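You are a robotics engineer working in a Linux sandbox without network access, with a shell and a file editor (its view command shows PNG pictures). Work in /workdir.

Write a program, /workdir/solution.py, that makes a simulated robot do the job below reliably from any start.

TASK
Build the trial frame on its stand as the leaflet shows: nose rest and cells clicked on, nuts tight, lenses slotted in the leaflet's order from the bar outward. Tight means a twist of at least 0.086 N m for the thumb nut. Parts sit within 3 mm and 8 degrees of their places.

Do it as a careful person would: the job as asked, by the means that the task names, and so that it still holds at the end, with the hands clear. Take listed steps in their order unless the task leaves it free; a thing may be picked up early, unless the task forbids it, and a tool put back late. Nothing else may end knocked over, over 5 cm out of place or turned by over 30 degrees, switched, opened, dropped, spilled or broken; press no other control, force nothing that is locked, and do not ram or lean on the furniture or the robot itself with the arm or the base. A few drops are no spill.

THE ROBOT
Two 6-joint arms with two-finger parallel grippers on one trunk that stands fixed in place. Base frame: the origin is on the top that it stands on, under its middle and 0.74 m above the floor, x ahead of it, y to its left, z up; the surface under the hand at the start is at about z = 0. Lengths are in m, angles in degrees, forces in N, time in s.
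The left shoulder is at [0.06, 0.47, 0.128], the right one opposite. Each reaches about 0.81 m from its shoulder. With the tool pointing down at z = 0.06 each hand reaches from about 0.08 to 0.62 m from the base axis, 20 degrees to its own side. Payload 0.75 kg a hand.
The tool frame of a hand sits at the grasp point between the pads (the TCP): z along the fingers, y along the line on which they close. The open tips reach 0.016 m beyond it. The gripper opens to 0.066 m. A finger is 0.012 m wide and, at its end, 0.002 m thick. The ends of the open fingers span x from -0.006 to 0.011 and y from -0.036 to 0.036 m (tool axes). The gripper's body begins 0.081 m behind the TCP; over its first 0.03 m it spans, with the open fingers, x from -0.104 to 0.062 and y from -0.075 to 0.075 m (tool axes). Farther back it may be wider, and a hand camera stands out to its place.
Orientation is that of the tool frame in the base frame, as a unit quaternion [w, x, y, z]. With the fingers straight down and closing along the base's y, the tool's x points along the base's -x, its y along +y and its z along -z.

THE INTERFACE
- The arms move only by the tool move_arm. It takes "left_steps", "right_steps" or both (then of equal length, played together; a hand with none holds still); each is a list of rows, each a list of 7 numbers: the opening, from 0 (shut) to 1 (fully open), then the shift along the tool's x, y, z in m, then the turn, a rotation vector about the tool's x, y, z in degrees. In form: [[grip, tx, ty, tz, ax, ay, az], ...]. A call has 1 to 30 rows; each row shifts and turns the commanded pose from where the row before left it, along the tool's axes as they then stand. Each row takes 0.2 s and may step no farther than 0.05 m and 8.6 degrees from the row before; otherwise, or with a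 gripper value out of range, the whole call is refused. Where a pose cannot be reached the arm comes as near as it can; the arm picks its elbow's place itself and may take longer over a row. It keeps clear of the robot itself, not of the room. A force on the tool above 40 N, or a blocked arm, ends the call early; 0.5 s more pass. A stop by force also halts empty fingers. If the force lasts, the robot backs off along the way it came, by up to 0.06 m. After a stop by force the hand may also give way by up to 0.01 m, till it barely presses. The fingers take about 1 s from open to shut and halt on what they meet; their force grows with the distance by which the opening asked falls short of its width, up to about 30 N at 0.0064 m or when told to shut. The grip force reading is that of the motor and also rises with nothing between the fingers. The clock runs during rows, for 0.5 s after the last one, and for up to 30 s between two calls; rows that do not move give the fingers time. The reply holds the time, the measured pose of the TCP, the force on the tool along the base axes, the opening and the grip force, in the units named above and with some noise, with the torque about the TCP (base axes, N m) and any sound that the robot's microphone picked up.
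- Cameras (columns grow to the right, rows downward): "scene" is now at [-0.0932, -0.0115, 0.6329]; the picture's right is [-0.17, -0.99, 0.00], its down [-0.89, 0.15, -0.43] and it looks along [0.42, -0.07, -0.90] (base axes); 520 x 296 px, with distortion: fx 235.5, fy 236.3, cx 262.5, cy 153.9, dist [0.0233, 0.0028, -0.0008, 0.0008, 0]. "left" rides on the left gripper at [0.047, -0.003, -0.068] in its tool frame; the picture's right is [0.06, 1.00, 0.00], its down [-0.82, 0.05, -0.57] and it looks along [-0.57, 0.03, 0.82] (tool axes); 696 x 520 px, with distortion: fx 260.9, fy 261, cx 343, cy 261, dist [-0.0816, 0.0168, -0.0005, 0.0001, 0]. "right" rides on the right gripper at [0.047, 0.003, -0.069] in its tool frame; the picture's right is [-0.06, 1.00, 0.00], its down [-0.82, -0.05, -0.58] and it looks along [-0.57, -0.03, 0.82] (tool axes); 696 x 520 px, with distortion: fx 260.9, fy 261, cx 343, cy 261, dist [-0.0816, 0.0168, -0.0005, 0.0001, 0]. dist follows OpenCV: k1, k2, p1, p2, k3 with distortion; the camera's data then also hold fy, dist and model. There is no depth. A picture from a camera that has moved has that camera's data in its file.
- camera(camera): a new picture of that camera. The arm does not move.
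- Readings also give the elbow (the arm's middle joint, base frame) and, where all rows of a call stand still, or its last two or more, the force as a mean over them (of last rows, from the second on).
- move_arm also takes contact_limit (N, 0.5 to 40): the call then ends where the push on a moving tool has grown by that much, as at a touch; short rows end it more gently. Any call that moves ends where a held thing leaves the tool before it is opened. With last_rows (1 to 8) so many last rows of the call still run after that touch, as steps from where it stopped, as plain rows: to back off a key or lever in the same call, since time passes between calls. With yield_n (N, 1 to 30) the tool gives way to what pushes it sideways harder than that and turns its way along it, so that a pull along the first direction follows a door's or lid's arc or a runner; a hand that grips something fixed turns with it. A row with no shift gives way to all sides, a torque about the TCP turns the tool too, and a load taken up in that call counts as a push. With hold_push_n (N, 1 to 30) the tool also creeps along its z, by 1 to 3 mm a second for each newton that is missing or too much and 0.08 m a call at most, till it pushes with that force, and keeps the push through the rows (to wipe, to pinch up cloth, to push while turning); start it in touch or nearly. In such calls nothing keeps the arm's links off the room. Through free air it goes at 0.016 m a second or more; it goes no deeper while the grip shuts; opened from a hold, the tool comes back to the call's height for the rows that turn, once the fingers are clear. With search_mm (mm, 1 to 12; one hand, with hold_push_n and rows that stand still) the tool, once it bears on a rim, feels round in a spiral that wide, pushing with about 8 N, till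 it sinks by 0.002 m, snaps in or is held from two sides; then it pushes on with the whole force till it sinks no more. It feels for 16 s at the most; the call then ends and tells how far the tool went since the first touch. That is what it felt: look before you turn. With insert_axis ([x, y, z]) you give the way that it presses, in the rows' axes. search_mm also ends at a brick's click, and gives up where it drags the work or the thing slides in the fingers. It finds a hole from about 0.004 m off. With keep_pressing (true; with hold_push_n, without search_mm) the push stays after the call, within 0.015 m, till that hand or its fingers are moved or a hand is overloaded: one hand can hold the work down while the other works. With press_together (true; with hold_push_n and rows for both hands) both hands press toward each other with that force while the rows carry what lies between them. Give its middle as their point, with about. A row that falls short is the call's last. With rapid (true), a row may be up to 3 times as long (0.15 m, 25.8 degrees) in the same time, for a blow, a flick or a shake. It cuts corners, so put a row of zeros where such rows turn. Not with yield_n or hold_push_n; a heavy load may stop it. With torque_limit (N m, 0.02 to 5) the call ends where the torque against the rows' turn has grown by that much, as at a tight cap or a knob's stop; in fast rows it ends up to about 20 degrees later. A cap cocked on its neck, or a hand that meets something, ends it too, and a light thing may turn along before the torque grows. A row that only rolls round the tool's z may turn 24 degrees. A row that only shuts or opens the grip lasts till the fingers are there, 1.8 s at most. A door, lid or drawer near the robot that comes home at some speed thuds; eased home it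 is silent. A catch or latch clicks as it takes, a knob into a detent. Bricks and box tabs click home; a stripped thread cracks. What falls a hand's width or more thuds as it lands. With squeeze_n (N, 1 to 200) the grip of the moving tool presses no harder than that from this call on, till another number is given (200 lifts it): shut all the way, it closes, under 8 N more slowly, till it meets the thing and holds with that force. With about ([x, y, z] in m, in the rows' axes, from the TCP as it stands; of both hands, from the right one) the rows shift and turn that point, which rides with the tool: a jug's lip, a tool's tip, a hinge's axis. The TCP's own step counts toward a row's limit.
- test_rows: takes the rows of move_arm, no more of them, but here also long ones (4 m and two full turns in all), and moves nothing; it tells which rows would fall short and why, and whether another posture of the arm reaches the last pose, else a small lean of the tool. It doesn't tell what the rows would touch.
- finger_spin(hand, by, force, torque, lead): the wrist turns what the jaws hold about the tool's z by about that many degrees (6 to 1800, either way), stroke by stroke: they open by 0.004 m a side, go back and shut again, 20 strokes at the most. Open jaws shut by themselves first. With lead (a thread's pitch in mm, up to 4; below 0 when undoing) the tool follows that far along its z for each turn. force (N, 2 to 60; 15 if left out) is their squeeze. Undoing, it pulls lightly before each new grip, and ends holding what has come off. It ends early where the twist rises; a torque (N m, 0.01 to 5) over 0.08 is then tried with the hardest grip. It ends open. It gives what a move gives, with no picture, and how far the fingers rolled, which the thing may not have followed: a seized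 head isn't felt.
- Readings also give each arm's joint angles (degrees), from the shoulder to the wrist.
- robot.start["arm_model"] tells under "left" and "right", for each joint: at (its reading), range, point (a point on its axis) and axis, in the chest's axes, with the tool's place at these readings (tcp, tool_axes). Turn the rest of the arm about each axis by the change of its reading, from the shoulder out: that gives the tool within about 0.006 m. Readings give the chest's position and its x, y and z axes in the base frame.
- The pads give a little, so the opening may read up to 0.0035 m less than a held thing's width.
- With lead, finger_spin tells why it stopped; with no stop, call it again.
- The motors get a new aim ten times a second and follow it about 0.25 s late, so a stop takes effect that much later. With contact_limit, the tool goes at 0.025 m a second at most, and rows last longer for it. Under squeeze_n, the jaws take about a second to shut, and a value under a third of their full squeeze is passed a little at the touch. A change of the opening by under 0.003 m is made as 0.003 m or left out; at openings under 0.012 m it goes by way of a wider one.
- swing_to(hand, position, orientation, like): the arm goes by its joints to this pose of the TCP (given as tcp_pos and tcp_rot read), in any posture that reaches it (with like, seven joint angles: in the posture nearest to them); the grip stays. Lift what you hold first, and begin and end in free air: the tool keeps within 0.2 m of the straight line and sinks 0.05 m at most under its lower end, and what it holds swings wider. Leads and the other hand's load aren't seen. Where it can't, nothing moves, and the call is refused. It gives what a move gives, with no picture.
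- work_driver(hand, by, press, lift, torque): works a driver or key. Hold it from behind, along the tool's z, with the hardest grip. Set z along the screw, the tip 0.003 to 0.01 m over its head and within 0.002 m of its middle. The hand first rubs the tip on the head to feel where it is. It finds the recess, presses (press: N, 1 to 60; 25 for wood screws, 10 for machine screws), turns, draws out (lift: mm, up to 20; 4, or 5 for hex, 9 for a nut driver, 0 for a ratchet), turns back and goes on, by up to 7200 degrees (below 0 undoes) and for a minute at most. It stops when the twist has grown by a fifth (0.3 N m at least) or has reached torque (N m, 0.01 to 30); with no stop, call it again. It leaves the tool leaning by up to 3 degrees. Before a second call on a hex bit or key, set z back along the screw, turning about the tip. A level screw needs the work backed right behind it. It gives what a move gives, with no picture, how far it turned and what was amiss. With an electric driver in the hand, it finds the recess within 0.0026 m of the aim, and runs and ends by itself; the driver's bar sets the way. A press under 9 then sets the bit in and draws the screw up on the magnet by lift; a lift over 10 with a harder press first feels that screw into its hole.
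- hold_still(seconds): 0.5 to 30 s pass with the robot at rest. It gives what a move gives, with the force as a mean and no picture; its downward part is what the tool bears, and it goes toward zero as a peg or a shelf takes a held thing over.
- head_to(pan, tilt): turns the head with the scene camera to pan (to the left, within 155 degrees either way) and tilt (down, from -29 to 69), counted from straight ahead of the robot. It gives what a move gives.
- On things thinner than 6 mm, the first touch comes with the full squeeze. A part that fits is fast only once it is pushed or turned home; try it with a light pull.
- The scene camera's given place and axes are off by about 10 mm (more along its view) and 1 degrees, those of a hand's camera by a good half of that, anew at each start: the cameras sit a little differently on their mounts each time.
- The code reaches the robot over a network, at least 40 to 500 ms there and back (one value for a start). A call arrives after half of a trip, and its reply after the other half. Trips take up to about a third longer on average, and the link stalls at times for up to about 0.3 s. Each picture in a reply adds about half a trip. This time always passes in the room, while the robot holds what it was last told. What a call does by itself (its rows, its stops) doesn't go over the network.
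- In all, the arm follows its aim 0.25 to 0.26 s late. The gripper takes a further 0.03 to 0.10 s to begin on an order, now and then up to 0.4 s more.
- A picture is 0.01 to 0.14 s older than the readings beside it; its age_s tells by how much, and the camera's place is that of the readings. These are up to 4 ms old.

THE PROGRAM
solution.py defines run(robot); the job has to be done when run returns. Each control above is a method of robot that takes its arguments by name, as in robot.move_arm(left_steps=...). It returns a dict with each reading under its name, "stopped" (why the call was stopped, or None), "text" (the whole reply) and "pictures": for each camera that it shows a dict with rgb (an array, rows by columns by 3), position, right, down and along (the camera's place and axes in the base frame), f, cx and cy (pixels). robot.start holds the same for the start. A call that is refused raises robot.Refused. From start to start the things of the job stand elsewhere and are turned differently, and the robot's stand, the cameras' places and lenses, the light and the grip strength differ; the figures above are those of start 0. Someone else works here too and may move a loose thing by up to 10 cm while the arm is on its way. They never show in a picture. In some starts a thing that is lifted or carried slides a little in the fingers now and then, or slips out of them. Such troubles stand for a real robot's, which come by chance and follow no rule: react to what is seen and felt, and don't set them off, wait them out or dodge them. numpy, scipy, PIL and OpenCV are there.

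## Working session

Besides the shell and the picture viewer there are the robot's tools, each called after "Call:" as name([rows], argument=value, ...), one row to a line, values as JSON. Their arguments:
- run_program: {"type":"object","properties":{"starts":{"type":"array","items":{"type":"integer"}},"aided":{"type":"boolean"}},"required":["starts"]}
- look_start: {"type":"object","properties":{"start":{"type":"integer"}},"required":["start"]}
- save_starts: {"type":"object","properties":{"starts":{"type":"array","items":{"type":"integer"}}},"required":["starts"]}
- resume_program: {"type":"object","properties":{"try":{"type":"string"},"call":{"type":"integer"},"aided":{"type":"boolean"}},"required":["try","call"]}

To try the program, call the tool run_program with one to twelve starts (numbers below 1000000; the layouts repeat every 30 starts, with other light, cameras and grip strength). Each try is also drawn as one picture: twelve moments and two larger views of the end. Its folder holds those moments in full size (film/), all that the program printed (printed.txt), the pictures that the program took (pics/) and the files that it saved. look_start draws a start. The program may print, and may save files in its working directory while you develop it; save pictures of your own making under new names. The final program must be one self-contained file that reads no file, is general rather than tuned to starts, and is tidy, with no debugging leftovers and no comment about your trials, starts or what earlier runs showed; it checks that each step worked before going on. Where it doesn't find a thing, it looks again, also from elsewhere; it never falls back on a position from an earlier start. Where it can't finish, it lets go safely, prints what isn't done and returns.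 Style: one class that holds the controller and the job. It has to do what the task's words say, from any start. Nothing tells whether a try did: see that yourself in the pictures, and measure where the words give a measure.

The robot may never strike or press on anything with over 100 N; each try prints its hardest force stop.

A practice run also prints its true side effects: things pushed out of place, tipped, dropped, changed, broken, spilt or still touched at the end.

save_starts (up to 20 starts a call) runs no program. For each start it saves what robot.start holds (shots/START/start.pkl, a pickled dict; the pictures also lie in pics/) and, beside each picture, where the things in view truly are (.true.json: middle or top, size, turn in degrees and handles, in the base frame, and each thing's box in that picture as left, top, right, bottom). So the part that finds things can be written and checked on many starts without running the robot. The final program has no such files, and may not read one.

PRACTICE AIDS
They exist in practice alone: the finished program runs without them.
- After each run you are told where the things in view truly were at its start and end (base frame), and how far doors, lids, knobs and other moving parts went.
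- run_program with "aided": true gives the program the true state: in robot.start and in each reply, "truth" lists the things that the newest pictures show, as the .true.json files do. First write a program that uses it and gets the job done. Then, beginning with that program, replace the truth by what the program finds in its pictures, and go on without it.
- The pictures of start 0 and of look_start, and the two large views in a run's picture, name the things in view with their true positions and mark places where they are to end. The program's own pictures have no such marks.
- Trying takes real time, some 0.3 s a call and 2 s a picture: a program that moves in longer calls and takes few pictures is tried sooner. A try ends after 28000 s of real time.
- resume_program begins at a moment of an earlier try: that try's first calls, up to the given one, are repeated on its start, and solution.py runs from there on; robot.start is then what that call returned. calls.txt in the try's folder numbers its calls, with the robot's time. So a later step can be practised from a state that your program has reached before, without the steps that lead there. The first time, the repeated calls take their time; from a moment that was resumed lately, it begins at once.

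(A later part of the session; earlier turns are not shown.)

```bash
cd /workdir && sed -n 420,900p solution.py
```

```text
def project(view, points):
    """Pixels of points that are given in the camera's frame."""
    z = np.maximum(points[..., 2], 5.0)
    x, y = np.clip(points[..., 0] / z, -3, 3), np.clip(points[..., 1] / z, -3, 3)
    k1, k2, p1, p2, k3 = view.dist
    r2 = x * x + y * y
    gain = 1 + r2 * (k1 + r2 * (k2 + r2 * k3))
    return np.stack([x * gain + 2 * p1 * x * y + p2 * (r2 + 2 * x * x),
                     y * gain + 2 * p2 * x * y + p1 * (r2 + 2 * y * y)], -1) * view.focal + view.centre


def pixels_of(view, points):
    """Pixels of points that are given in the room's frame."""
    return project(view, carry(inv(view.pose), points))


def sample(image, pixels):
    """Values of a map at pixels; they are zero beyond its border."""
    if pixels.size == 0:
        return np.zeros(pixels.shape[:-1] + image.shape[2:], np.float32)
    flat = np.ascontiguousarray(pixels, np.float32).reshape(-1, pixels.shape[-2], 2)
    return cv2.remap(image, flat, None, cv2.INTER_LINEAR).reshape(pixels.shape[:-1] + image.shape[2:])


def mask_out(view, solids):
    """Mark as not clear the picture's border and what convex solids (in the camera's frame) cover."""
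    mask = np.ones(view.grey.shape, np.uint8)
    mask[1:-1, 1:-1] = 0
    for corners in solids:
        points = np.vstack([t * corners[:, None] + (1 - t) * corners for t in (0.25, 0.5)]).reshape(-1, 3)
        points = points[points[:, 2] > 5]
        if len(points) > 2:
            cv2.fillConvexPoly(mask, cv2.convexHull(project(view, points).round().astype(np.int32)), 1)
    view.clear = np.float32(1 - cv2.dilate(mask, np.ones((5, 5))))


def outline(view, shape, place, others=(), step=3.0):
    """The edge points of a shape that a view should show; all places are in the camera's frame."""
    eye = inv(place)[:3, 3]
    sight = eye - shape.point
    front1, front2 = np.sum(shape.n1 * sight, 1) > 0, np.sum(shape.n2 * sight, 1) > 0
    rim = front1 ^ front2
    k = np.flatnonzero(rim | (front1 & front2 & ~shape.smooth))
    seen = carry(place, shape.point[k])
    pixel = project(view, seen)
    along = (project(view, seen + 0.1 * shape.tangent[k] @ place[:3, :3].T) - pixel) * 10
    keep = ((shape.rank[k] < np.linalg.norm(along, axis=1) * shape.length[k] / step)
            & (sample(view.clear, pixel) > 0.5) & (seen[:, 2] > 15))
    for other, where in [(shape, place), *others]:
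        back = inv(where)
        keep[keep] = ~hidden_by(other, back[:3, 3], carry(back, seen[keep]))
    k, seen, pixel = k[keep], seen[keep], pixel[keep]
    normal = unit(along[keep])[:, ::-1] * (1, -1)
    inward = project(view, seen + 0.1 * shape.inward[k] @ place[:3, :3].T) - pixel
    normal *= np.where(np.sum(normal * inward, 1) > 0, -1, 1)[:, None]
    # How the points move across their edges when the shape moves along and about its own axes.
    slope = np.stack([np.sum((project(view, seen + 0.05 * axis) - pixel) * normal, 1) * 20
                      for axis in place[:3, :3].T], 1)
    return SimpleNamespace(pixel=pixel, normal=normal, rim=rim[k], material=shape.material[k], point=shape.point[k],
                           jacobian=np.c_[slope, np.cross(shape.point[k], slope) * RAD])


def find_edges(view, line, reach, count=5):
    """Look across each point of an outline for the strongest steps; gives their offsets and weights."""
    step = 0.5 if reach < 12 else 1.0
    s = np.arange(-reach - step, reach + 1.5 * step, step)
    n = np.float32(line.normal[:, None])
    at = line.pixel[:, None] + s[None, :, None] * n
    gx, gy = sample(view.slope_x, at), sample(view.slope_y, at)
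    across = np.sum((gx * n[..., :1] + gy * n[..., 1:]) ** 2, 2)
    askew = np.sum(gx ** 2 + gy ** 2, 2) - across
    size = np.sqrt(across)
    left, mid, right, at = size[:, :-2], size[:, 1:-1], size[:, 2:], at[:, 1:-1]
    contrast = np.sqrt(np.maximum(across - 2 * askew, 0))[:, 1:-1] / (sample(view.grey, at) + 50)
    weight = contrast ** 2 / (contrast ** 2 + 0.045 ** 2) * ((mid >= left) & (mid > right))
    weight *= sample(view.clear, at) > 0.5
    for m in np.unique(line.material):
        rows = line.material == m
        inner = sample(paint(view, MATERIALS[m]), at[rows] - 1.6 * n[rows])
        outer = sample(paint(view, MATERIALS[m]), at[rows] + 1.6 * n[rows])
        weight[rows] *= 0.08 + 0.92 * np.where(line.rim[rows, None], inner, np.sqrt(inner * outer))
    offset = s[1:-1] + step * np.clip((left - right) / (2 * (left + right - 2 * mid) - 1e-6), -0.5, 0.5)
    best = np.argsort(-weight, 1)[:, :count]
    return np.take_along_axis(offset, best, 1), np.take_along_axis(weight, best, 1)


def borne_out(offset, weight, shift, blur):
    """For each edge point, how well an edge in the picture bears it out (0 to 1)."""
    return (weight * np.exp(-0.5 * ((offset - shift[..., None]) / blur) ** 2)).max(-1)


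def settle(offset, weight, jacobian, x, mean, stiffness, blurs):
    """Move x till the edge points lie on the edges found; gives x and the edges' information."""
    for blur in blurs:
        miss = offset - (jacobian @ x)[:, None]
        share = weight * np.exp(-0.5 * (miss / blur) ** 2)
        share /= (share.sum(1, keepdims=True) + 0.15) * max(1.2, blur) ** 2
        information = jacobian.T @ (jacobian * share.sum(1)[:, None])
        force = jacobian.T @ np.sum(share * miss, 1) - stiffness @ (x - mean)
        x = x + np.linalg.solve(information + stiffness, force)
    return x, information


def align(sights, shape, prior, cov, leeway=12):
    """Fit a shape to the edges in one or more views, near a pose in the room with a covariance.

    Each sight is a view with the other shapes that may hide it there. The leeway bounds the search,
    in pixels. Gives the pose, the edges' information and pull there, and the share of them that was seen.
    """
    stiffness, place, reach = np.linalg.inv(cov), prior, None
    for turn in range(7):
        lines = [outline(view, shape, inv(view.pose) @ place, others) for view, others in sights]
        jacobian = np.vstack([line.jacobian for line in lines])
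        if len(jacobian) < 12:
            return SimpleNamespace(place=prior, support=0.0, count=0, reach=0)
        if reach is None:
            doubt = np.linalg.inv(stiffness + jacobian.T @ jacobian * 2 / (len(jacobian) * leeway ** 2))
            widest = reach = np.clip(3 * np.sqrt(np.sum(jacobian @ doubt * jacobian, 1).mean()), 4, 45)
        found = [find_edges(view, line, reach) for (view, _), line in zip(sights, lines) if len(line.pixel)]
        offset, weight = (np.vstack(column) for column in zip(*found))
        mean, blurs = twist(inv(place) @ prior), np.geomspace(max(1.3, reach / 6), max(0.9, reach / 16), 6)
        starts = np.zeros((1, 6))
        if turn == 0 and reach > 5:
            starts = np.random.default_rng(0).normal(size=(int(40 * reach), 6)) @ np.linalg.cholesky(doubt).T
            starts[0] = 0
            few = slice(None, None, 1 + len(jacobian) // 120)
            scores = borne_out(offset[few], weight[few], starts @ jacobian[few].T, blurs[0]).sum(1)
            starts = starts[np.argsort(-scores)[:6]]
        fits = [settle(offset, weight, jacobian, x, mean, stiffness, blurs) for x in starts]
        scores = [borne_out(offset, weight, jacobian @ x, blurs[-1]).sum()
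                  - 0.5 * (x - mean) @ stiffness @ (x - mean) for x, _ in fits]
        x, information = fits[int(np.argmax(scores))]
        place = stepped(place, x)
        if reach <= 4 and np.abs(jacobian @ x).mean() < 0.5:
            break
        reach = max(4, reach / 3)
    seen = borne_out(offset, weight, jacobian @ x, 1.0)
    rim = np.concatenate([line.rim for line in lines])
    return SimpleNamespace(place=place, information=information, pull=stiffness @ (x - mean), lines=lines,
                           count=len(seen), seen=seen, reach=widest, prior=prior,
                           support=np.average(seen, weights=np.where(rim, 1, 0.4)))


def level_grid(xs, ys, z):
    return np.stack(np.broadcast_arrays(xs[None, :], ys[:, None], z), -1)


def peaks(score, count, apart):
    """Rows and columns of the highest spots of a map that lie some way apart."""
    top = score >= cv2.dilate(score, np.ones((2 * apart + 1,) * 2, np.uint8))
    rows, columns = np.nonzero(top & (score > 0))
    best = np.argsort(-score[rows, columns])[:count]
    return list(zip(rows[best], columns[best]))


def plate_spots(view, material, half, count):
    """Poses at which a flat rectangle of a material may lie on the bench."""
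    cell = 4.0
    xs, ys = np.arange(-20, 620, cell), np.arange(-520, 520, cell)
    pixels = pixels_of(view, level_grid(xs, ys, 8))
    clear = sample(view.clear, pixels)
    evidence = sample(paint(view, material), pixels) * clear
    near = np.arange(-42, 43) * cell
    yaws = np.arange(0, 90 if half[0] == half[1] else 180, 5)
    scores = []
    for yaw in yaws:
        out = (np.abs(level_grid(near, near, 0) @ rot((0, 0, yaw)))[..., :2] - half).max(-1)
        inside, around = np.float32(out < 0), np.float32((out > 2) & (out < 18))
        scores.append(cv2.filter2D(evidence - 0.35 * clear, -1, inside, borderType=cv2.BORDER_CONSTANT)
                      - 1.5 * cv2.filter2D(evidence, -1, around, borderType=cv2.BORDER_CONSTANT))
    score = np.max(scores, 0) * np.float32(cell ** 2 / (4 * half[0] * half[1])) - np.float32(0.12)
    return [pose((xs[c], ys[r], 0), (0, 0, yaws[np.argmax([s[r, c] for s in scores])]))
            for r, c in peaks(score, count, 25)]


def upright_support(fit):
    """The share of a plate's posts and holders that a fit bears out."""
    upright = np.concatenate([line.point[:, 2] > 12 for line in fit.lines])
    return fit.seen[upright].sum() / (upright.sum() + 20)


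def edge_maps(view, known):
    """How strong the edges of a view are in eight directions, apart from those along known outlines."""
    mask = np.zeros(view.grey.shape, np.uint8)
    for line in known:
        mask[tuple(line.pixel.round().astype(int).T[::-1])] = 1
    fresh = view.clear * (1 - 0.8 * cv2.dilate(mask, np.ones((3, 3))))
    xx, xy, yy = (np.sum(a * b, 2) / (view.grey + 50) ** 2 for a, b in (
        (view.slope_x, view.slope_x), (view.slope_x, view.slope_y), (view.slope_y, view.slope_y)))
    maps = []
    for k in range(8):
        c, s = math.cos(k * math.pi / 8), math.sin(k * math.pi / 8)
        contrast = np.maximum(5 * (c * c * xx + 2 * c * s * xy + s * s * yy) - 4 * (xx + yy), 0)
        maps.append(cv2.GaussianBlur(np.float32(contrast / (contrast + 0.06 ** 2) * fresh), (0, 0), 1.0))
    return maps


def top_outline(shape, rest, count):
    """Some of the level edges that a resting shape shows from above: points, inward directions, materials."""
    point, tangent, inward = carry(rest, shape.point), *(v @ rest[:3, :3].T for v in (shape.tangent, shape.inward))
    up1, up2 = shape.n1 @ rest[2, :3] > 0.05, shape.n2 @ rest[2, :3] > 0.05
    k = np.flatnonzero((up1 ^ up2) & (np.abs(tangent[:, 2]) < 0.6))
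    k = k[~hidden_by(shape, carry(inv(rest), 3000 * EZ), shape.point[k])]
    k = k[np.argsort(shape.rank[k] / shape.length[k])[:count]]
    across = unit(np.cross(tangent[k], EZ))
    return point[k], across * np.where(np.sum(across * inward[k], 1) < 0, -1, 1)[:, None], shape.material[k]


def sweep(views, edges, shape, rests, low, high, count):
    """The likeliest poses of a shape that lies on the bench or on a plate, between two corners."""
    cell, layer = 2.0, 4.0
    pad = int(shape.radius / cell) + 3
    xs, ys = (np.arange(a - pad * cell, b + pad * cell, cell) for a, b in zip(low, high))
    middle = np.r_[(low + high) / 2, 0]

    @functools.cache
    def seen_from(level):
        pixels = [pixels_of(view, level_grid(xs, ys, level * layer)) for view in views]
        return pixels, 255 / np.maximum(sum(sample(view.clear, p) for view, p in zip(views, pixels)), 1)

    @functools.cache
    def evidence(level, channel):
        (pixels, scale), total = seen_from(level), 0
        for view, maps, p in zip(views, edges, pixels):
            if isinstance(channel, str):
                total += sample(paint(view, channel) * view.clear, p)
            else:
                dx, dy = np.diff(pixels_of(view, [middle, middle + rot((0, 0, 22.5 * channel)) @ EY]), axis=0)[0]
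                total += sample(maps[round(math.atan2(dx, -dy) * 8 / math.pi) % 8], p)
        return np.uint16(total * scale)

    def mean_over(points, channels):
        total = np.zeros((len(ys) - 2 * pad, len(xs) - 2 * pad), np.uint16)
        for (x, y, level), channel in zip((points / (cell, cell, layer)).round().astype(int).tolist(), channels):
            total += evidence(level, channel)[pad + y:y - pad, pad + x:x - pad]
        return total * np.float32(1 / 255 / len(points))

    found = []
    for rest in rests:
        point, inward, material = top_outline(shape, rest, 70)
        for yaw, level in itertools.product(np.linspace(0, 360, int(1.3 * shape.radius), False), (0, PLATE_TOP)):
            turn = turn_z(yaw, (0, 0, level))
            at, towards = carry(turn, point), inward @ turn[:3, :3].T
            channels = np.round(np.arctan2(towards[:, 1], towards[:, 0]) * 8 / math.pi).astype(int) % 8
            score = (mean_over(at, channels.tolist())
                     * mean_over((at + 1.5 * towards)[::3], [MATERIALS[m] for m in material[::3]]))
            found += [(score[r, c], pose((xs[c + pad], ys[r + pad], 0)) @ turn @ rest) for r, c in peaks(score, 3, 5)]
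    best = []
    for _, place in sorted(found, key=lambda f: -f[0]):
        near = [b for b in best if np.linalg.norm(carry(b, shape.middle) - carry(place, shape.middle)) < 12]
        if len(near) < 6 and all(np.linalg.norm(gap(b, place)[3:]) > 25 for b in near):
            best.append(place)
        if len(best) == count:
            break
    return best


def merit(fit):
    """A fit's support, marked down where it rests on few edges."""
    return fit.support * fit.count / (fit.count + 15)


# ---------------------------------------------------------------------------
# The arms: six joints each, and the errors by which they differ from their readings.
# ---------------------------------------------------------------------------

SIDE = {'left': 1, 'right': -1}
UPPER, BEND, FORE, TOOL = 305.94, 11.25, 299.87, 199.82
LOWEST = np.array([-172, -100, 27, -150, 12, -172])
HIGHEST = np.array([172, 68, 172, 150, 123, 172])
PARKED = np.array([10.0, -25, 105, 0, 88, 0])
# Newton metres by which each joint resists a turn of one degree.
STIFFNESS = np.array([1.1, 6.7, 5.7, 0.25, 0.94, 0.26])
# Spread of: joint offsets, sag of shoulder and elbow, the base's pose, link lengths, the tool's pose.
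ERROR_SPREAD = np.array([1, 1.5, 1.5, 2.5, 2.5, 2.5, 0.5, 0.5, 9, 9, 5, 0.5, 0.5, 0.5, 1.5, 1.5,
                         0.7, 0.7, 0.7, 0.2, 0.2, 0.2])
EXACT = np.zeros(len(ERROR_SPREAD))


def turn_y(angle, p=(0, 0, 0)):
    c, s = math.cos(angle * RAD), math.sin(angle * RAD)
    return np.array([[c, 0, s, p[0]], [0, 1, 0, p[1]], [-s, 0, c, p[2]], [0, 0, 0, 1]])


def turn_z(angle, p=(0, 0, 0)):
    c, s = math.cos(angle * RAD), math.sin(angle * RAD)
    return np.array([[c, -s, 0, p[0]], [s, c, 0, p[1]], [0, 0, 1, p[2]], [0, 0, 0, 1]])


def leverage(q):
    """How gravity loads the shoulder and the elbow."""
    fore = math.sin((q[1] + q[2]) * RAD)
    return np.array([math.sin((q[1] + BEND) * RAD) + 0.6 * fore, fore]) - (1.0, 0.9)


def arm_base(hand, errors):
    return pose(errors[8:11] + (60, 470 * SIDE[hand], 128), errors[11:14])


def links(hand, q, errors=EXACT):
    """Frames of the six joints and of the tool."""
    q = q + errors[:6]
    q[1:3] += errors[6:8] * leverage(q)
    side, frames = -SIDE[hand], [arm_base(hand, errors)]
    for step in (turn_z(side * q[0]), turn_y(q[1] + BEND), turn_y(q[2] - BEND, (0, 0, UPPER + errors[14])),
                 turn_z(side * q[3], (0, 0, FORE + errors[15])), turn_y(q[4]), turn_z(side * q[5]),
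                 pose(errors[16:19] + (0, 0, TOOL), errors[19:22])):
        frames.append(frames[-1] @ step)
    return frames[1:]


def joints_for(hand, tool, errors=EXACT):
    """Joint readings that put the tool there; out of reach, the elbow comes out straight."""
    flange = inv(arm_base(hand, errors)) @ tool @ inv(pose(errors[16:19] + (0, 0, TOOL), errors[19:22]))
    x, y, z = flange[:3, 3]
    upper, fore = UPPER + errors[14], FORE + errors[15]
    elbow = math.acos(min(1, max(-1, (x * x + y * y + z * z - upper ** 2 - fore ** 2) / (2 * upper * fore))))
    lift = math.atan2(math.hypot(x, y), z) - math.atan2(fore * math.sin(elbow), upper + fore * math.cos(elbow))
    heading = math.atan2(y, x)
    w = (turn_z(heading / RAD) @ turn_y((lift + elbow) / RAD)).T @ flange
    side = -SIDE[hand]
    q = np.array([side * heading, lift, elbow, side * math.atan2(w[1, 2], w[0, 2]),
                  math.acos(min(1, max(-1, w[2, 2]))), side * math.atan2(w[2, 1], -w[2, 0])]) / RAD
    q[1:3] += (-BEND, BEND)
    q[1:3] -= errors[6:8] * leverage(q)
    return q - errors[:6]


def slack(q):
    """How far the joints are from their nearest limit."""
    return min((q - LOWEST).min(), (HIGHEST - q).min())


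def error_jacobian(hand, q, errors):
    """The tool's motion, in the room's frame, for each of the arm's errors."""
    frames = links(hand, q, errors)
    moves = [adjoint(f) for f in frames]
    axes = np.array([m[:, 4] if k in (1, 2, 4) else -SIDE[hand] * m[:, 5] for k, m in enumerate(moves[:6])]).T
    return np.c_[axes, axes[:, 1:3] * leverage(q), adjoint(pose(frames[0][:3, 3])),
                 moves[1][:, 2], moves[2][:, 2], moves[6]]


def yielding(hand, q, point, force):
    """By how much the joints' aims have to lead them for a point of the tool to push with a force."""
    at = carry(links(hand, q)[-1], point)
    slope = (adjoint(pose(-at)) @ error_jacobian(hand, q, EXACT))[:3, :6]
    return force @ slope / (1000 * RAD) / STIFFNESS


def leaning(hand, tool, pivot, lean):
    """A pose of the tool turned about a point in the room, so that the fingers point away from the shoulder."""
    axis = unit(np.cross(pivot - arm_base(hand, EXACT)[:3, 3], EZ))
    return pose(pivot, lean * axis) @ pose(-pivot) @ tool


def tool_reading(reply, hand):
    w, x, y, z = reply[hand + '_tcp_rot']
    return pose(np.array(reply[hand + '_tcp_pos']) * 1000, Rotation.from_quat((x, y, z, w)).as_matrix())


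def joint_reading(reply, hand):
    """The joints' angles, refined by the tool's pose, which is read more finely."""
    q = np.delete(reply[hand + '_joint angles'], 2)
    tool = links(hand, q)[-1]
    weight = np.array([1, 1, 1, 1.3, 1.3, 1.3])
    slope = (adjoint(pose(-tool[:3, 3])) @ error_jacobian(hand, q, EXACT)[:, :6]) * weight[:, None]
    miss = gap(tool_reading(reply, hand), tool) * weight
    return q + np.linalg.solve(slope.T @ slope + np.eye(6), slope.T @ miss)


def camera_reading(picture):
    axes = np.array([picture['right'], picture['down'], picture['along']], float).T
    return pose(np.array(picture['position']) * 1000, Rotation.from_matrix(axes).as_matrix())


def drag(q, way):
    """By how much each joint's aim has to lead it, against gravity and against friction along its way."""
    load = leverage(q)[0]
    sag = np.array([0, -1.1 - 0.8 * load, -0.33, 0.5 * math.sin(q[3] * RAD) * math.sin(q[4] * RAD),
                    -0.3 * math.sin((q[1] + q[2] + q[4]) * RAD), 0])
    return sag + way * np.array([0.17, 0.95 + 0.3 * load, 0.48, 0.18, 0.25, 0.22])


def between(a, b, share):
    return nudge(a, gap(b, a) * share)


def pointing(direction, side):
    """Axes with z along a direction and x as nearly as may be toward a side."""
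    z = unit(direction)
    y = unit(np.cross(z, side))
    return np.c_[np.cross(y, z), y, z]


FINGERS = finger_solids()
# For keeping clear of things: a finger as plain wedges, and the rail, wrist, bracket and camera of a hand.
FINGER = make_shape({'dark': [
    np.vstack([box((-2, 8.5), (0, 1.9), (16,)), box((-21.5, 19.5), (0, 22), (-35.5,))]),
    box((-27, 27), (0, 26), (-81, -35.5))]})
PALM = make_shape({'dark': [
    box((-22, 22), (-75, 75), (-103, -81)), prism(circle(38, count=8), (-235, -101)),
    box((-104, -20), (-24, 24), (-135, -81)), box((20, 62), (-16, 16), (-110, -62))]})
FINGER_ROOT = box((-21, 19), (8, 26), (-85, -68))
FOREARM = make_shape({'dark': [box((-35, 35), (-40, 40), (-310, 30))]})
PALM_CLOUD = PALM.cloud[np.unique((PALM.cloud / 9).round(), axis=0, return_index=True)[1]]
FINGER_CLOUD = FINGER.cloud[np.unique((FINGER.cloud / 3).round(), axis=0, return_index=True)[1]]


def both_fingers(points, opening):
    points = points + (0, opening / 2, 0)
    return [points, points * (1, -1, 1)]


def hand_cloud(opening):
    return np.vstack([PALM_CLOUD, *both_fingers(FINGER_CLOUD, opening)])


def hand_hull(opening):
    return np.vstack([PALM.hull, *both_fingers(FINGER.hull, opening)])


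def hand_clearance(points, narrow, wide, reach=6.0):
    """How far points (in the tool's frame) stay from a hand whose opening goes from narrow to wide.

    The palm is given 4 mm more room than the fingers.
    """
    if len(points) == 0:
        return reach
    folded, y = points.copy(), np.abs(points[:, 1])
    folded[:, 1] = np.minimum(y - narrow / 2, np.maximum(y - wide / 2, 1.0))
    return -max(depth_in(FINGER, folded, reach).max(), depth_in(PALM, points, reach + 4).max() + 4)


# Balls (x, y, z, radius) that cover a hand, for keeping it from the other arm and the room.
HAND_BALLS = np.array([(2, 18, -5, 26), (2, -18, -5, 26), (0, 32, -50, 36), (0, -32, -50, 36), (0, 48, -92, 36),
                       (0, -48, -92, 36), (-72, 0, -108, 46), (42, 0, -86, 34), (0, 0, -125, 48), (0, 0, -190, 48)])
MAST_BALLS = np.linspace((0, 0, 30, 50), (-60, 0, 630, 50), 12)
# The middle of what a hand's camera sees beside the fingers, as a direction in the tool's frame.
SIGHT = np.array([-0.156, 0, 0.988])
DOWN = np.diag([-1.0, 1.0, -1.0])


def arm_balls(hand, q, errors):
    frames = links(hand, q, errors)
    shoulder, elbow, wrist = (frames[k][:3, 3] for k in (1, 2, 3))
    limbs = np.vstack([np.linspace(shoulder, elbow, 5), np.linspace(elbow, wrist, 7)[1:-1]])
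    return np.vstack([np.c_[limbs, np.full(len(limbs), 50)],
                      np.c_[carry(frames[6], HAND_BALLS[:, :3]), HAND_BALLS[:, 3]]])


def ball_gap(a, b):
    return (np.linalg.norm(a[:, None, :3] - b[:, :3], axis=2) - a[:, 3:] - b[:, 3]).min()


# ---------------------------------------------------------------------------
# The job, as the leaflet shows it.
# ---------------------------------------------------------------------------

SHAPES = {'stand': make_shape(stand_solids()), 'parts board': make_shape(parts_board_solids()),
          'lens board': make_shape(lens_board_solids()), 'bar': make_shape(bar_solids()),
          'nose rest': make_shape(nose_rest_solids()), 'cell': make_shape(cell_solids()),
          'side arm': make_shape(side_arm_solids()), 'nut': make_shape(nut_solids())}
# Material and half size of the three flat things that the parts stand on.
PLATES = {'stand': ('teal', (91.7, 79.7)), 'parts board': ('wood', (99.8, 99.8)),
          'lens board': ('wood', (99.8, 99.8))}
# Lenses from the bar outward, for the cells on the left and on the right as seen from the front.
LENS_ORDER = {-1: ('red', 'yellow', 'green'), 1: ('black', 'blue', 'white')}
SLOTS = -12.4, -19.4, -26.4
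SHAPES.update({colour + ' lens': make_shape(lens_solids(colour)) for side in LENS_ORDER.values() for colour in side})
# Where the parts are kept: the board and the poses on it.
HOMES = {'bar': ('lens board', [pose((0, 62, 32))]), 'nose rest': ('parts board', [pose((66, -72, 54.3))]),
         'cell': ('parts board', [pose((55, 12, 70)), pose((55, 78, 70))]),
         'side arm': ('parts board', [pose((-42, -65, 43)), pose((-80, -65, 43))]),
         'nut': ('parts board', [pose((2, -75, PLATE_TOP)), pose((2, -35, PLATE_TOP))])}
HOMES['lens'] = 'lens board', [pose((x, y, 27.3)) for x in (-62, 0, 62) for y in (-8, -68)]
# The directions of each kind of part that can point up when it lies loose.
RESTS = {'bar': [EZ, EY], 'nut': [EZ, -EZ, EY], 'lens': [EY, (0.95, 0, -0.31), (-0.95, 0, -0.31)],
         'nose rest': [(0, -0.94, -0.35), (0, 0.9, 0.44), (-0.99, 0, -0.11), (0.99, 0, -0.11)],
         'cell': [EY, (0, 0.85, -0.53), (0, -0.96, 0.28), EZ, (0.91, 0.05, -0.4), (-0.91, 0.05, -0.4)],
         'side arm': [(0, 0.21, 0.98), EX, -EX, -EZ]}
# Those of them in which it is safe to lay the part down for a new grip.
```

```bash
cd /workdir && cat src/g_look.py
```

```text
    # -- Looking ---------------------------------------------------------------------------------

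    def snap(self, arm, picture=None):
        """A new view through a hand's camera."""
        if picture is None:
            picture = self.robot.camera(camera=arm.name)['pictures'][arm.name]
        view = make_view(picture, arm.white)
        view.arm, view.pose = arm, self.place_of(arm.camera)
        own = [PALM.solids[0]] + [s for piece in FINGERS + [FINGER_ROOT] for s in both_fingers(piece, arm.opening)]
        mask_out(view, [carry(inv(arm.camera.local), solid) for solid in own])
        other = self.other(arm)
        frames = links(other.name, other.q, other.errors)
        view.hand = [(PALM, frames[6]), (FOREARM, frames[3])] + [
            (FINGER, frames[6] @ np.diag((1, side, 1, 1)) @ pose((0, other.opening / 2, 0))) for side in (1, -1)]
        return view

    def sight(self, view, thing, place):
        """A view with all that may hide a thing in it, if the thing is at that place."""
        back = inv(view.pose)
        middle = carry(back @ place, thing.shape.middle)
        others = []
        for shape, where in view.hand + [(t.shape, self.place_of(t)) for t in self.things
                                         if t is not thing and t.state != 'unseen']:
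            centre = carry(back @ where, shape.middle)
            along = np.clip(centre @ middle / (middle @ middle), 0, 1)
            if np.linalg.norm(centre - along * middle) < shape.radius + thing.shape.radius:
                others.append((shape, back @ where))
        return view, others

    def fit(self, view, thing, leeway=12, place=None, spread=np.zeros(6)):
        """Fit a thing in the newest view of a camera, near where the filter has it or near a place."""
        view.pose = self.place_of(view.arm.camera)
        place = self.place_of(thing) if place is None else place
        moves = adjoint(inv(place)) @ (self.motion_of(thing if thing.state != 'unseen' else None)
                                       - self.motion_of(view.arm.camera))
        cov = moves @ self.cov @ moves.T + self.doubt(thing, spread, place) + 1e-6 * np.eye(6)
        return align([self.sight(view, thing, place)], thing.shape, place, cov, leeway)

    def accept(self, view, thing, fit, gate=math.inf):
        """Take a fit into the filter, allowing for what is not exact in the shapes and the lens."""
        ray = thing.shape.middle - (inv(fit.place) @ view.pose)[:3, 3]
        far, size = np.linalg.norm(ray), thing.shape.radius
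        side = 0.1 + far / 1200
        turn = side / size / RAD
        floor = scatter(pose(thing.shape.middle, pointing(ray, (0.6, 0.7, 0.4))),
                        (side, side, side * max(1.5, far / size), 2 * turn, 2 * turn, turn))
        taken = self.fuse(thing, view.arm.camera, fit, floor, gate)
        view.pose = self.place_of(view.arm.camera)
        return taken

    def shift_to(self, view, thing, fit, spread):
        """A thing is found somewhere else than where it was."""
        self.put(thing, thing.parent, fit.prior, 'loose' if thing.state == 'unseen' else thing.state)
        self.loosen(thing, spread)
        self.accept(view, thing, fit)

    def calibrate(self, arm, picture=None):
        """Find how a camera sits on its hand from the look of the fingers."""
        view = self.snap(arm, picture)
        mask_out(view, [])
        arm.shape = make_shape({'dark': [s for piece in FINGERS for s in both_fingers(piece, arm.opening)]})
        if self.cov[arm.camera.at, arm.camera.at].trace() > 10:
            given, trials = arm.camera.local, []
            for shift in itertools.product((0, -7, 7), (0,), (0, -9, 9), (0,), (0,), (0,)):
                arm.camera.local = nudge(given, np.array(shift))
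                fit = self.fit(view, arm, 60)
                trials.append((fit.support, (inv(fit.place) @ view.pose)[:3, 3].tolist()))
            arm.camera.local = pose(max(trials)[1], given[:3, :3])
        fit = self.fit(view, arm, 6)
        if fit.support > 0.35:
            self.accept(view, arm, fit)
        return fit

    def in_view(self, view, thing):
        """The share of a thing that lies in the clear part of a view."""
        cloud = thing.shape.cloud[::1 + len(thing.shape.cloud) // 200]
        points = carry(inv(view.pose) @ self.place_of(thing), cloud)
        return np.mean(sample(view.clear, project(view, points)) * (points[:, 2] > 15))

    def plate_fit(self, view, plate):
        """The best fit of the stand or a board anywhere in a view, or None."""
        material, half = PLATES[plate.model]
        fits = [self.fit(view, plate, 12, spot @ turn_z(quarter), (15, 15, 0, 0, 0, 6))
                for spot in plate_spots(view, material, half, 2)
                for quarter in range(0, 360, 90 if half[0] == half[1] else 180)]
        best = max((f for f in fits if f.count > 300 and f.support > 0.5), key=upright_support, default=None)
        return best if best and upright_support(best) > 0.35 else None

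    def find_plates(self, view, wanted):
        """Search a view for plates, the plainest first; what stands on one is taken to have moved with it."""
        seen = []
        while True:
            fits = [(plate, self.plate_fit(view, plate)) for plate in wanted if plate not in seen]
            fits = [(plate, fit) for plate, fit in fits if fit]
            if not fits:
                return seen
            plate, fit = max(fits, key=lambda f: f[1].support * min(f[1].count, 450))
            if plate.state == 'unseen' or not self.accept(view, plate, fit, 30):
                self.shift_to(view, plate, fit, (60, 60, 0, 0, 0, 20))
            seen.append(plate)

    def track_plate(self, view, plate):
        """Follow a plate that may have been nudged, from a hand that may be a little off; tells whether it shows."""
        self.loosen(plate, (0.15, 0.15, 0, 0, 0, 0.05))
        near = self.fit(view, plate)
        far = self.fit(view, plate, spread=(3, 3, 2, 0.7, 0.7, 1)) if near.count > 200 else near
        plain = near.support > 0.45 + 15 / (near.count + 1) and near.count > 70 + near.reach ** 2
        if plain and near.support > far.support - 0.04 and self.accept(view, plate, near, 30):
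            return True
        if far is near or far.support < 0.45 + 30 / (far.count + 1):
            return False
        tool = np.arange(view.arm.at.stop - 6, view.arm.at.stop)
        self.cov[tool, tool] += 4 * ERROR_SPREAD[-6:] ** 2
        self.loosen(plate, (3, 3, 0, 0, 0, 1))
        return self.accept(view, plate, far, 40)

    def tipped(self, view, plate):
        """Whether a view shows a plate lifted at one side."""
        fit = self.fit(view, plate, 30, lifted(self.place_of(plate), 6), (4, 4, 8, 5, 5, 3))
        return fit.support > 0.6 and fit.count > 300 and angle_between(fit.place[:3, 2], EZ) > 2

    def track_plates(self, view):
        """Follow the stand and the boards in a new view; gives those that it shows."""
        seen, missing = [], [plate for plate in self.plates if plate.state == 'unseen']
        for plate in sorted((p for p in self.plates if p not in missing), key=lambda p: -self.in_view(view, p)):
            share = self.in_view(view, plate)
            if share > 0.08 and self.track_plate(view, plate):
                seen.append(plate)
            elif share > 0.3:
                missing.append(plate)
        return seen + self.find_plates(view, missing)

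    def fit_in(self, views, thing, place, spread):
        """Fit a thing in several views, whose poses are taken as they are."""
        return align([self.sight(view, thing, place) for view in views], thing.shape, place,
                     self.doubt(thing, spread, place))

    def vacant(self, thing, place, leeway):
        """Whether a thing could be at a place without being inside another."""
        points, middle = carry(place, thing.shape.cloud[::3]), carry(place, thing.shape.middle)
        if any(np.linalg.norm(blank - middle[:2]) < 10 for blank in thing.blanks):
            return False
        for other in self.things:
            if other is not thing and other.state != 'unseen':
                back = inv(self.place_of(other))
                apart = np.linalg.norm(carry(back, middle) - other.shape.middle)
                twin = other.kind == thing.kind and apart < (6 if other.state == 'placed' else 13)
                if twin or depth_in(other.shape, carry(back, points)).max() > leeway:
                    return False
        return True

    def homes_of(self, thing):
        board, places = HOMES[thing.kind]
        board = next(plate for plate in self.plates if plate.name == board)
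        return [self.place_of(board) @ place for place in places]

    def rests_of(self, thing):
        """The ways in which a thing may lie: on a level top, or astray on its holder."""
        astray = [pose(home[:3, 3] * EZ - thing.shape.middle * (1, 1, 0)) for home in HOMES[thing.kind][1][:1]]
        return [resting_pose(thing.shape, unit(up)) for up in RESTS[thing.kind]] + astray

    def over(self, plate, points):
        return np.all(np.abs(carry(inv(self.place_of(plate)), points)[..., :2]) < PLATES[plate.name][1], -1)

    def floor_under(self, points):
        """The height of the bench or the plate under each of some points."""
        return PLATE_TOP * np.any([self.over(plate, points) for plate in self.plates], 0)

    def likeliest(self, thing, fits):
        """The best of some fits, or None. One that sinks into what it lies on is marked down."""
        def worth(fit):
            hull = carry(fit.place, thing.shape.hull)
            return merit(fit) - 0.16 * ramp((self.floor_under(hull) - hull[:, 2]).max(), 0.8, 2.8)

        return max(filter(None, fits), key=worth, default=None)

    def best_fit(self, views, thing, places, spread):
        fits = [self.fit_in(views, thing, place, spread) for place in places if self.vacant(thing, place, 4.5)]
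        return self.likeliest(thing, [fit for fit in fits if fit.count > 30 and self.vacant(thing, fit.place, 3)])

    def sweep_for(self, views, thing, low, high):
        """The best fit of a thing that lies loose between two corners."""
        edges = [edge_maps(view, [outline(view, t.shape, inv(view.pose) @ self.place_of(t), step=1.5)
                                  for t in self.things if t is not thing and t.state != 'unseen']) for view in views]
        places = sweep(views, edges, thing.shape, self.rests_of(thing), low, high, 24)
        return self.best_fit(views, thing, places, UNSURE)
```

```bash
cd /workdir && cat src/i_find.py
```

```text
    # -- Finding the parts -----------------------------------------------------------------------

    def pivoted(self, view, thing):
        """The best fit of a held part that has pivoted about the pinch or rolled over between the fingers."""
        pinch, place = self.place_of(thing.parent) @ pose(BITE), self.place_of(thing)
        roll = 90 * thing.local[:3, :3] @ lengthwise(thing.shape)
        turns = [angle * EY for angle in range(-80, 81, 20) if angle] + [roll, -roll]
        return max((self.fit(view, thing, 20, pinch @ pose(turn=turn) @ inv(pinch) @ place, LEEWAY['held'])
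                    for turn in turns), key=merit)

    def follow_slide(self, view, lens):
        """If a lens has slid in the fingers, the dark end of its tab shows farther down the gap between them."""
        tool, slides = self.place_of(view.arm), np.arange(-8, 14.1, 0.5)
        corners = carry(lens.local, [(-6.7, 0, 40.6), (6.7, 0, 40.6)]) * (1, 0, 1)
        end = corners[pixels_of(view, carry(tool, corners))[:, 1].argmax()]
        strip = end + np.arange(-2, 2.1, 0.5)[:, None, None] * EY + slides[:, None] * EZ
        light = np.log(sample(view.grey, pixels_of(view, carry(tool, strip))).max(0) + 40)
        steps = np.convolve(light, np.sign(np.arange(-4, 5)) / 4, 'valid')
        slide = slides[4 + steps.argmax()] - 1
        if steps.max() > 0.45 and 1.5 < slide < 9 and abs(end[0] + 3) < 6 and end[2] < 14:
            lens.local = pose(slide * EZ) @ lens.local

    def track(self, view, thing):
        """Follow a part in a new view, where it was or near that; tells whether it shows."""
        edge_on = thing.kind == 'lens' and thing is view.arm.load
        if edge_on:
            self.follow_slide(view, thing)
        spread = LEEWAY['edge on' if edge_on else thing.state]
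        least = FAINT if thing.kind == 'nut' and thing is view.arm.load else PLAIN
        near = self.fit(view, thing)
        far = self.fit(view, thing, 20, spread=spread) if merit(near) < 0.7 else near
        best = max(merit(near), merit(far))
        if spread is LEEWAY['held'] and best < 0.45 and thing.kind != 'nut':
            turned = self.pivoted(view, thing)
            if merit(turned) > max(0.42, best + 0.12) and turned.count > 1.5 * thing.shape.radius:
                self.shift_to(view, thing, turned, spread)
                return True
        if merit(near) > max(least, best - 0.08) and self.accept(view, thing, near, 25):
            return True
        if merit(far) < least + 0.05 or far.count < 1.5 * thing.shape.radius:
            return False
        self.loosen(thing, spread)
        self.accept(view, thing, far)
        if thing.done:
            # A part that was on its seat is still there, unless the view plainly says otherwise.
            goal = self.goal_of(thing)
            firmness = np.linalg.inv(self.doubt(thing, SEATS[thing.kind].play, goal))
            seated = SimpleNamespace(place=goal, information=firmness, pull=np.zeros(6))
            self.fuse(thing, thing.base, seated, np.zeros((6, 6)), 25)
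            view.pose = self.place_of(view.arm.camera)
        return True

    def look(self, arm, *things):
        """Take a picture and follow in it the plates, the hand's load and some parts; view.seen tells which show."""
        view = self.snap(arm)
        view.seen = self.track_plates(view)
        for thing in dict.fromkeys((arm.load, *things)):
            if thing in self.parts and thing.state != 'unseen' and self.track(view, thing):
                view.seen.append(thing)
        return view

    def look_at(self, target, distance, arms=None, **angles):
        """Look at a point with the handiest empty hand; gives None where none can."""
        target, options = np.array(target, float), []
        for arm in arms or [arm for arm in self.arms if arm.load is None]:
            found = self.viewpoint(arm, target, distance, **angles)
            if found:
                options.append((found[0] - 0.3 * SIDE[arm.name] * target[1], arm.name, arm, found[1]))
        if not options:
            return None
        arm, q = min(options)[2:]
        if arm.load is None:
            arm.grip = 1.0
        self.travel(arm, q)
        return self.look(arm)

    def look_around(self, target, distance, count):
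        """Views of a point from several sides."""
        views, anchors, headings = [], [], list(range(-180, 180, 30))
        while len(views) < count:
            view = self.look_at(target, distance, tilts=(24, 12, 36, 0), headings=headings)
            if view is None:
                break
            views.append(view)
            plate = next((thing for thing in view.seen if thing in self.plates), None)
            anchors.append((plate, inv(self.place_of(plate)) @ view.pose))
            tool = self.place_of(view.arm)
            headings = [h for h in headings if abs(wrap(h + 90 - yaw_of(tool[:, 1:]))) > 70]
        for view, (plate, local) in zip(views, anchors):
            view.pose = self.place_of(plate) @ local
        return views

    def lay(self, thing, place):
        """Take a part to lie loose at about a place, and to go along with the plate that it is on.

        A lens in its holder faces the way that the holder does; it can only have rolled.
        """
        middle = carry(place, thing.shape.middle)
        self.put(thing, next((plate for plate in self.plates if self.over(plate, middle)), None), place, 'loose')
        for home in self.homes_of(thing) if thing.kind == 'lens' else ():
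            (x, _, z), shift = (inv(home) @ place)[:3, 2:].T
            if np.linalg.norm(shift) < 5:
                rolled = turn_y(math.degrees(math.atan2(x, z)), np.clip(shift, -1.5, 1.5) * EX)
                self.put(thing, self.lens_board, home @ rolled, 'slotted')
        self.loosen(thing, LYING[thing.state])

    def lose(self, thing):
        """Note that a part is not where it was."""
        if thing.state != 'unseen':
            thing.last_seen = carry(self.place_of(thing), thing.shape.middle)
            self.put(thing, None, self.place_of(thing), 'unseen')
        thing.examined = thing.done = False
        for arm in self.arms:
            if arm.load is thing:
                arm.load = None

    def search(self, things, middle, half):
        """Look over a square of the bench for parts: first on their holders or seats, then lying loose."""
        views = self.look_around((*middle, 15), 1.6 * half, 3)
        if not views:
            return
        places = [(thing, home) for thing in things for home in self.homes_of(thing)]
        places += [(thing, self.goal_of(thing)) for thing in things if thing.fitted and thing.base.state != 'unseen']
        fits = [(thing, self.best_fit(views, thing, [place], (1.5, 1.5, 0.5, 2, 3, 2))) for thing, place in places]
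        for thing, fit in sorted((f for f in fits if f[1]), key=lambda f: -merit(f[1])):
            if thing.state == 'unseen' and merit(fit) > PLAIN + 0.05 and self.vacant(thing, fit.place, 3):
                self.take_place(thing, fit.place)
                thing.examined = not thing.fitted
        for thing in things:
            if thing.state == 'unseen':
                fit = self.sweep_for(views, thing, middle - half, middle + half)
                if fit and merit(fit) > PLAIN:
                    self.lay(thing, fit.place)

    def goal_of(self, thing):
        """The pose in the room at which a part belongs. A side arm lies level, however the bar rolls in its pockets."""
        goal = self.place_of(thing.base) @ thing.goal
        if thing.kind == 'side arm':
            return pose(carry(goal, 8 * EZ) - 8 * EZ, self.place_of(self.stand)[:3, :3])
        return goal

    def misfit(self, thing, place):
        """By how much a part at a place is off its seat: the shift where it meets the seat, and its turn."""
        seat = SEATS[thing.kind]
        key = pose(seat.keys.mean(0))
        off = inv(self.goal_of(thing) @ key) @ place @ key
        return off[:3, 3], np.linalg.norm(rotvec(off) * seat.heed)

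    def captive(self, thing, place):
        """Whether a part at a place is a side arm that a nut keeps on its stud."""
        return (thing.nut is not None and thing.nut.state == 'placed'
                and np.linalg.norm(gap(place, self.goal_of(thing))[:3]) < 4)

    def in_seat(self, thing, place):
        """Whether a part at a place is on its seat, if not yet quite down."""
        if thing.base.state == 'unseen':
            return False
        (shift, turn), seat = self.misfit(thing, place), SEATS[thing.kind]
        return turn < 10 and np.linalg.norm(shift[:2]) < seat.stray and -4 < shift[2] < seat.entry - 2

    def take_place(self, thing, place):
        """Take a part to be where it has been seen."""
        if self.in_seat(thing, place) or self.captive(thing, place):
            self.put(thing, thing.base, place, 'placed')
            self.loosen(thing, SEATS[thing.kind].play)
        else:
            self.lay(thing, place)
        thing.examined = True
        thing.done = thing.state == 'placed' and (thing.done if thing.kind in FASTENED else self.seated(thing))

    def refit(self, views, thing):
        """Correct from some views where a part on its seat is, and before that what it sits on."""
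        if thing.state == 'placed':
            self.refit(views, thing.base)
            fit = self.fit_in(views, thing, self.place_of(thing), SEATS[thing.kind].play)
            if merit(fit) > PLAIN:
                thing.local = inv(self.place_of(thing.parent)) @ fit.place

    def seat_fit(self, views, thing):
        """The best fit of a part on or about its seat. One that was seen to sit well has the benefit of the doubt."""
        self.refit(views, thing.base)
        place, goal, middle = self.place_of(thing), self.goal_of(thing), pose(thing.shape.middle)
        starts = [place @ pose(shift) for shift in itertools.product((0,), (0, -7, 7), (0, 7))]
        starts += [place @ middle @ pose(turn=angle * lengthwise(thing.shape)) @ inv(middle)
                   for angle in (-90, -45, 45, 90)]
        starts += [goal @ start for start in ASTRAY.get(thing.kind, ())]
        rolls, benefit = (range(-64, 65, 8), 0.2) if thing.kind == 'lens' else ((0,), 0.07)
        play = SEATS[thing.kind].play
        home = max((self.fit_in(views, thing, goal @ turn_y(roll), play) for roll in rolls), key=merit)
        best = max((self.fit_in(views, thing, start, LEEWAY['placed']) for start in starts), key=merit)
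        return home if merit(home) + benefit * (thing.done and self.seated(thing, home.place)) > merit(best) else best

    def lying_fit(self, views, thing):
        """The best fit of a loose part about where it was. If that is in doubt, each way to lie there is tried."""
        place, middle = self.place_of(thing), carry(self.place_of(thing), thing.shape.middle)[:2]
        fits = [self.best_fit(views, thing, [place], UNSURE), self.sweep_for(views, thing, middle - 30, middle + 30)]
        fit = self.likeliest(thing, fits)
        if fit and (thing.kind == 'nut' or FAINT < merit(fit) < 0.46):
            middle = carry(fit.place, thing.shape.middle)
            foot = *middle[:2], self.floor_under(middle)
            places = [turn_z(yaw, foot) @ rest for rest in self.rests_of(thing) for yaw in range(0, 360, 24)]
            fit = self.likeliest(thing, [fit, self.best_fit(views, thing, places, UNSURE)])
        return fit

    def examine(self, thing):
        """Look closely at a part from several sides and settle how it lies."""
        middle = carry(self.place_of(thing), thing.shape.middle)
        views = self.look_around(middle, 110 + 1.3 * thing.shape.radius, 3)
        fit = views and (self.seat_fit if thing.state == 'placed' else self.lying_fit)(views, thing)
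        # The more has gone wrong with a part, the plainer it has to show.
        least = PLAIN + 0.05 * min(3, thing.impasses + len(thing.failed))
        if fit and merit(fit) > (FAINT if thing.done and self.in_seat(thing, fit.place) else least):
            self.take_place(thing, fit.place)
        else:
            self.lose(thing)
            thing.blanks.append(middle[:2])

    def find(self, thing):
        """Search for a part where it was last seen and then all over the bench."""
        spots = [(self.place_of(plate)[:2, 3], 170) for plate in self.plates]
        spots += [(np.array((x, y)), 150) for x in (150, 380) for y in (0, 240, -240)]
        near = self.homes_of(thing)[0][:2, 3] if thing.last_seen is None else thing.last_seen[:2]
        thing.blanks = []
        for middle, half in [(near, 130)] + sorted(spots, key=lambda spot: np.linalg.norm(spot[0] - near)):
            self.search([thing], middle, half)
            if thing.state != 'unseen' and not thing.examined:
                self.examine(thing)
            if thing.state != 'unseen':
                return
        raise Setback(f'the {thing.name} is nowhere to be seen')

    def survey(self):
        """Look over the bench from high up till the stand and both boards have shown."""
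        for x, y in (310, -200), (310, 200), (310, 0), (220, -260), (220, 260), (400, -100), (400, 100), (180, 0):
            if all(plate.examined for plate in self.plates) and all(arm.examined for arm in self.arms):
                return
            view = self.look_at((x, y, 0), 400, arms=[arm for arm in self.arms if not arm.examined], headings=(0,))
            if view:
                view.seen += self.find_plates(view, [p for p in self.plates if not p.examined and p not in view.seen])
                for node in view.seen + [view.arm] * bool(view.seen):
                    node.examined = True
        for plate in self.plates:
            if not plate.examined:
                raise Setback(f'the {plate.name} is nowhere to be seen')

    def get_bearings(self):
        """Calibrate the cameras, then find the stand, the boards, the leaflet and the parts."""
        for arm in self.arms:
            for attempt in range(3):
                if self.calibrate(arm, None if attempt else self.robot.start['pictures'][arm.name]).support > 0.4:
                    break
                self.anchor(arm)
                self.set_grip(arm, 40 - 20 * attempt)
        self.survey()
        for arm in self.arms:
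            side = SIDE[arm.name]
            view = self.look_at((540, 60 * side, 100), 400, arms=[arm], tilts=(50,), headings=(-20 * side,))
            leaflet = view and leaflet_pose(view)
            if leaflet is not None:
                self.leaflet = leaflet
                break
        for board, half in (self.parts_board, 180), (self.lens_board, 150):
            kept = [part for part in self.parts if HOMES[part.kind][0] == board.name]
            self.search(kept, self.place_of(board)[:2, 3], half)
```

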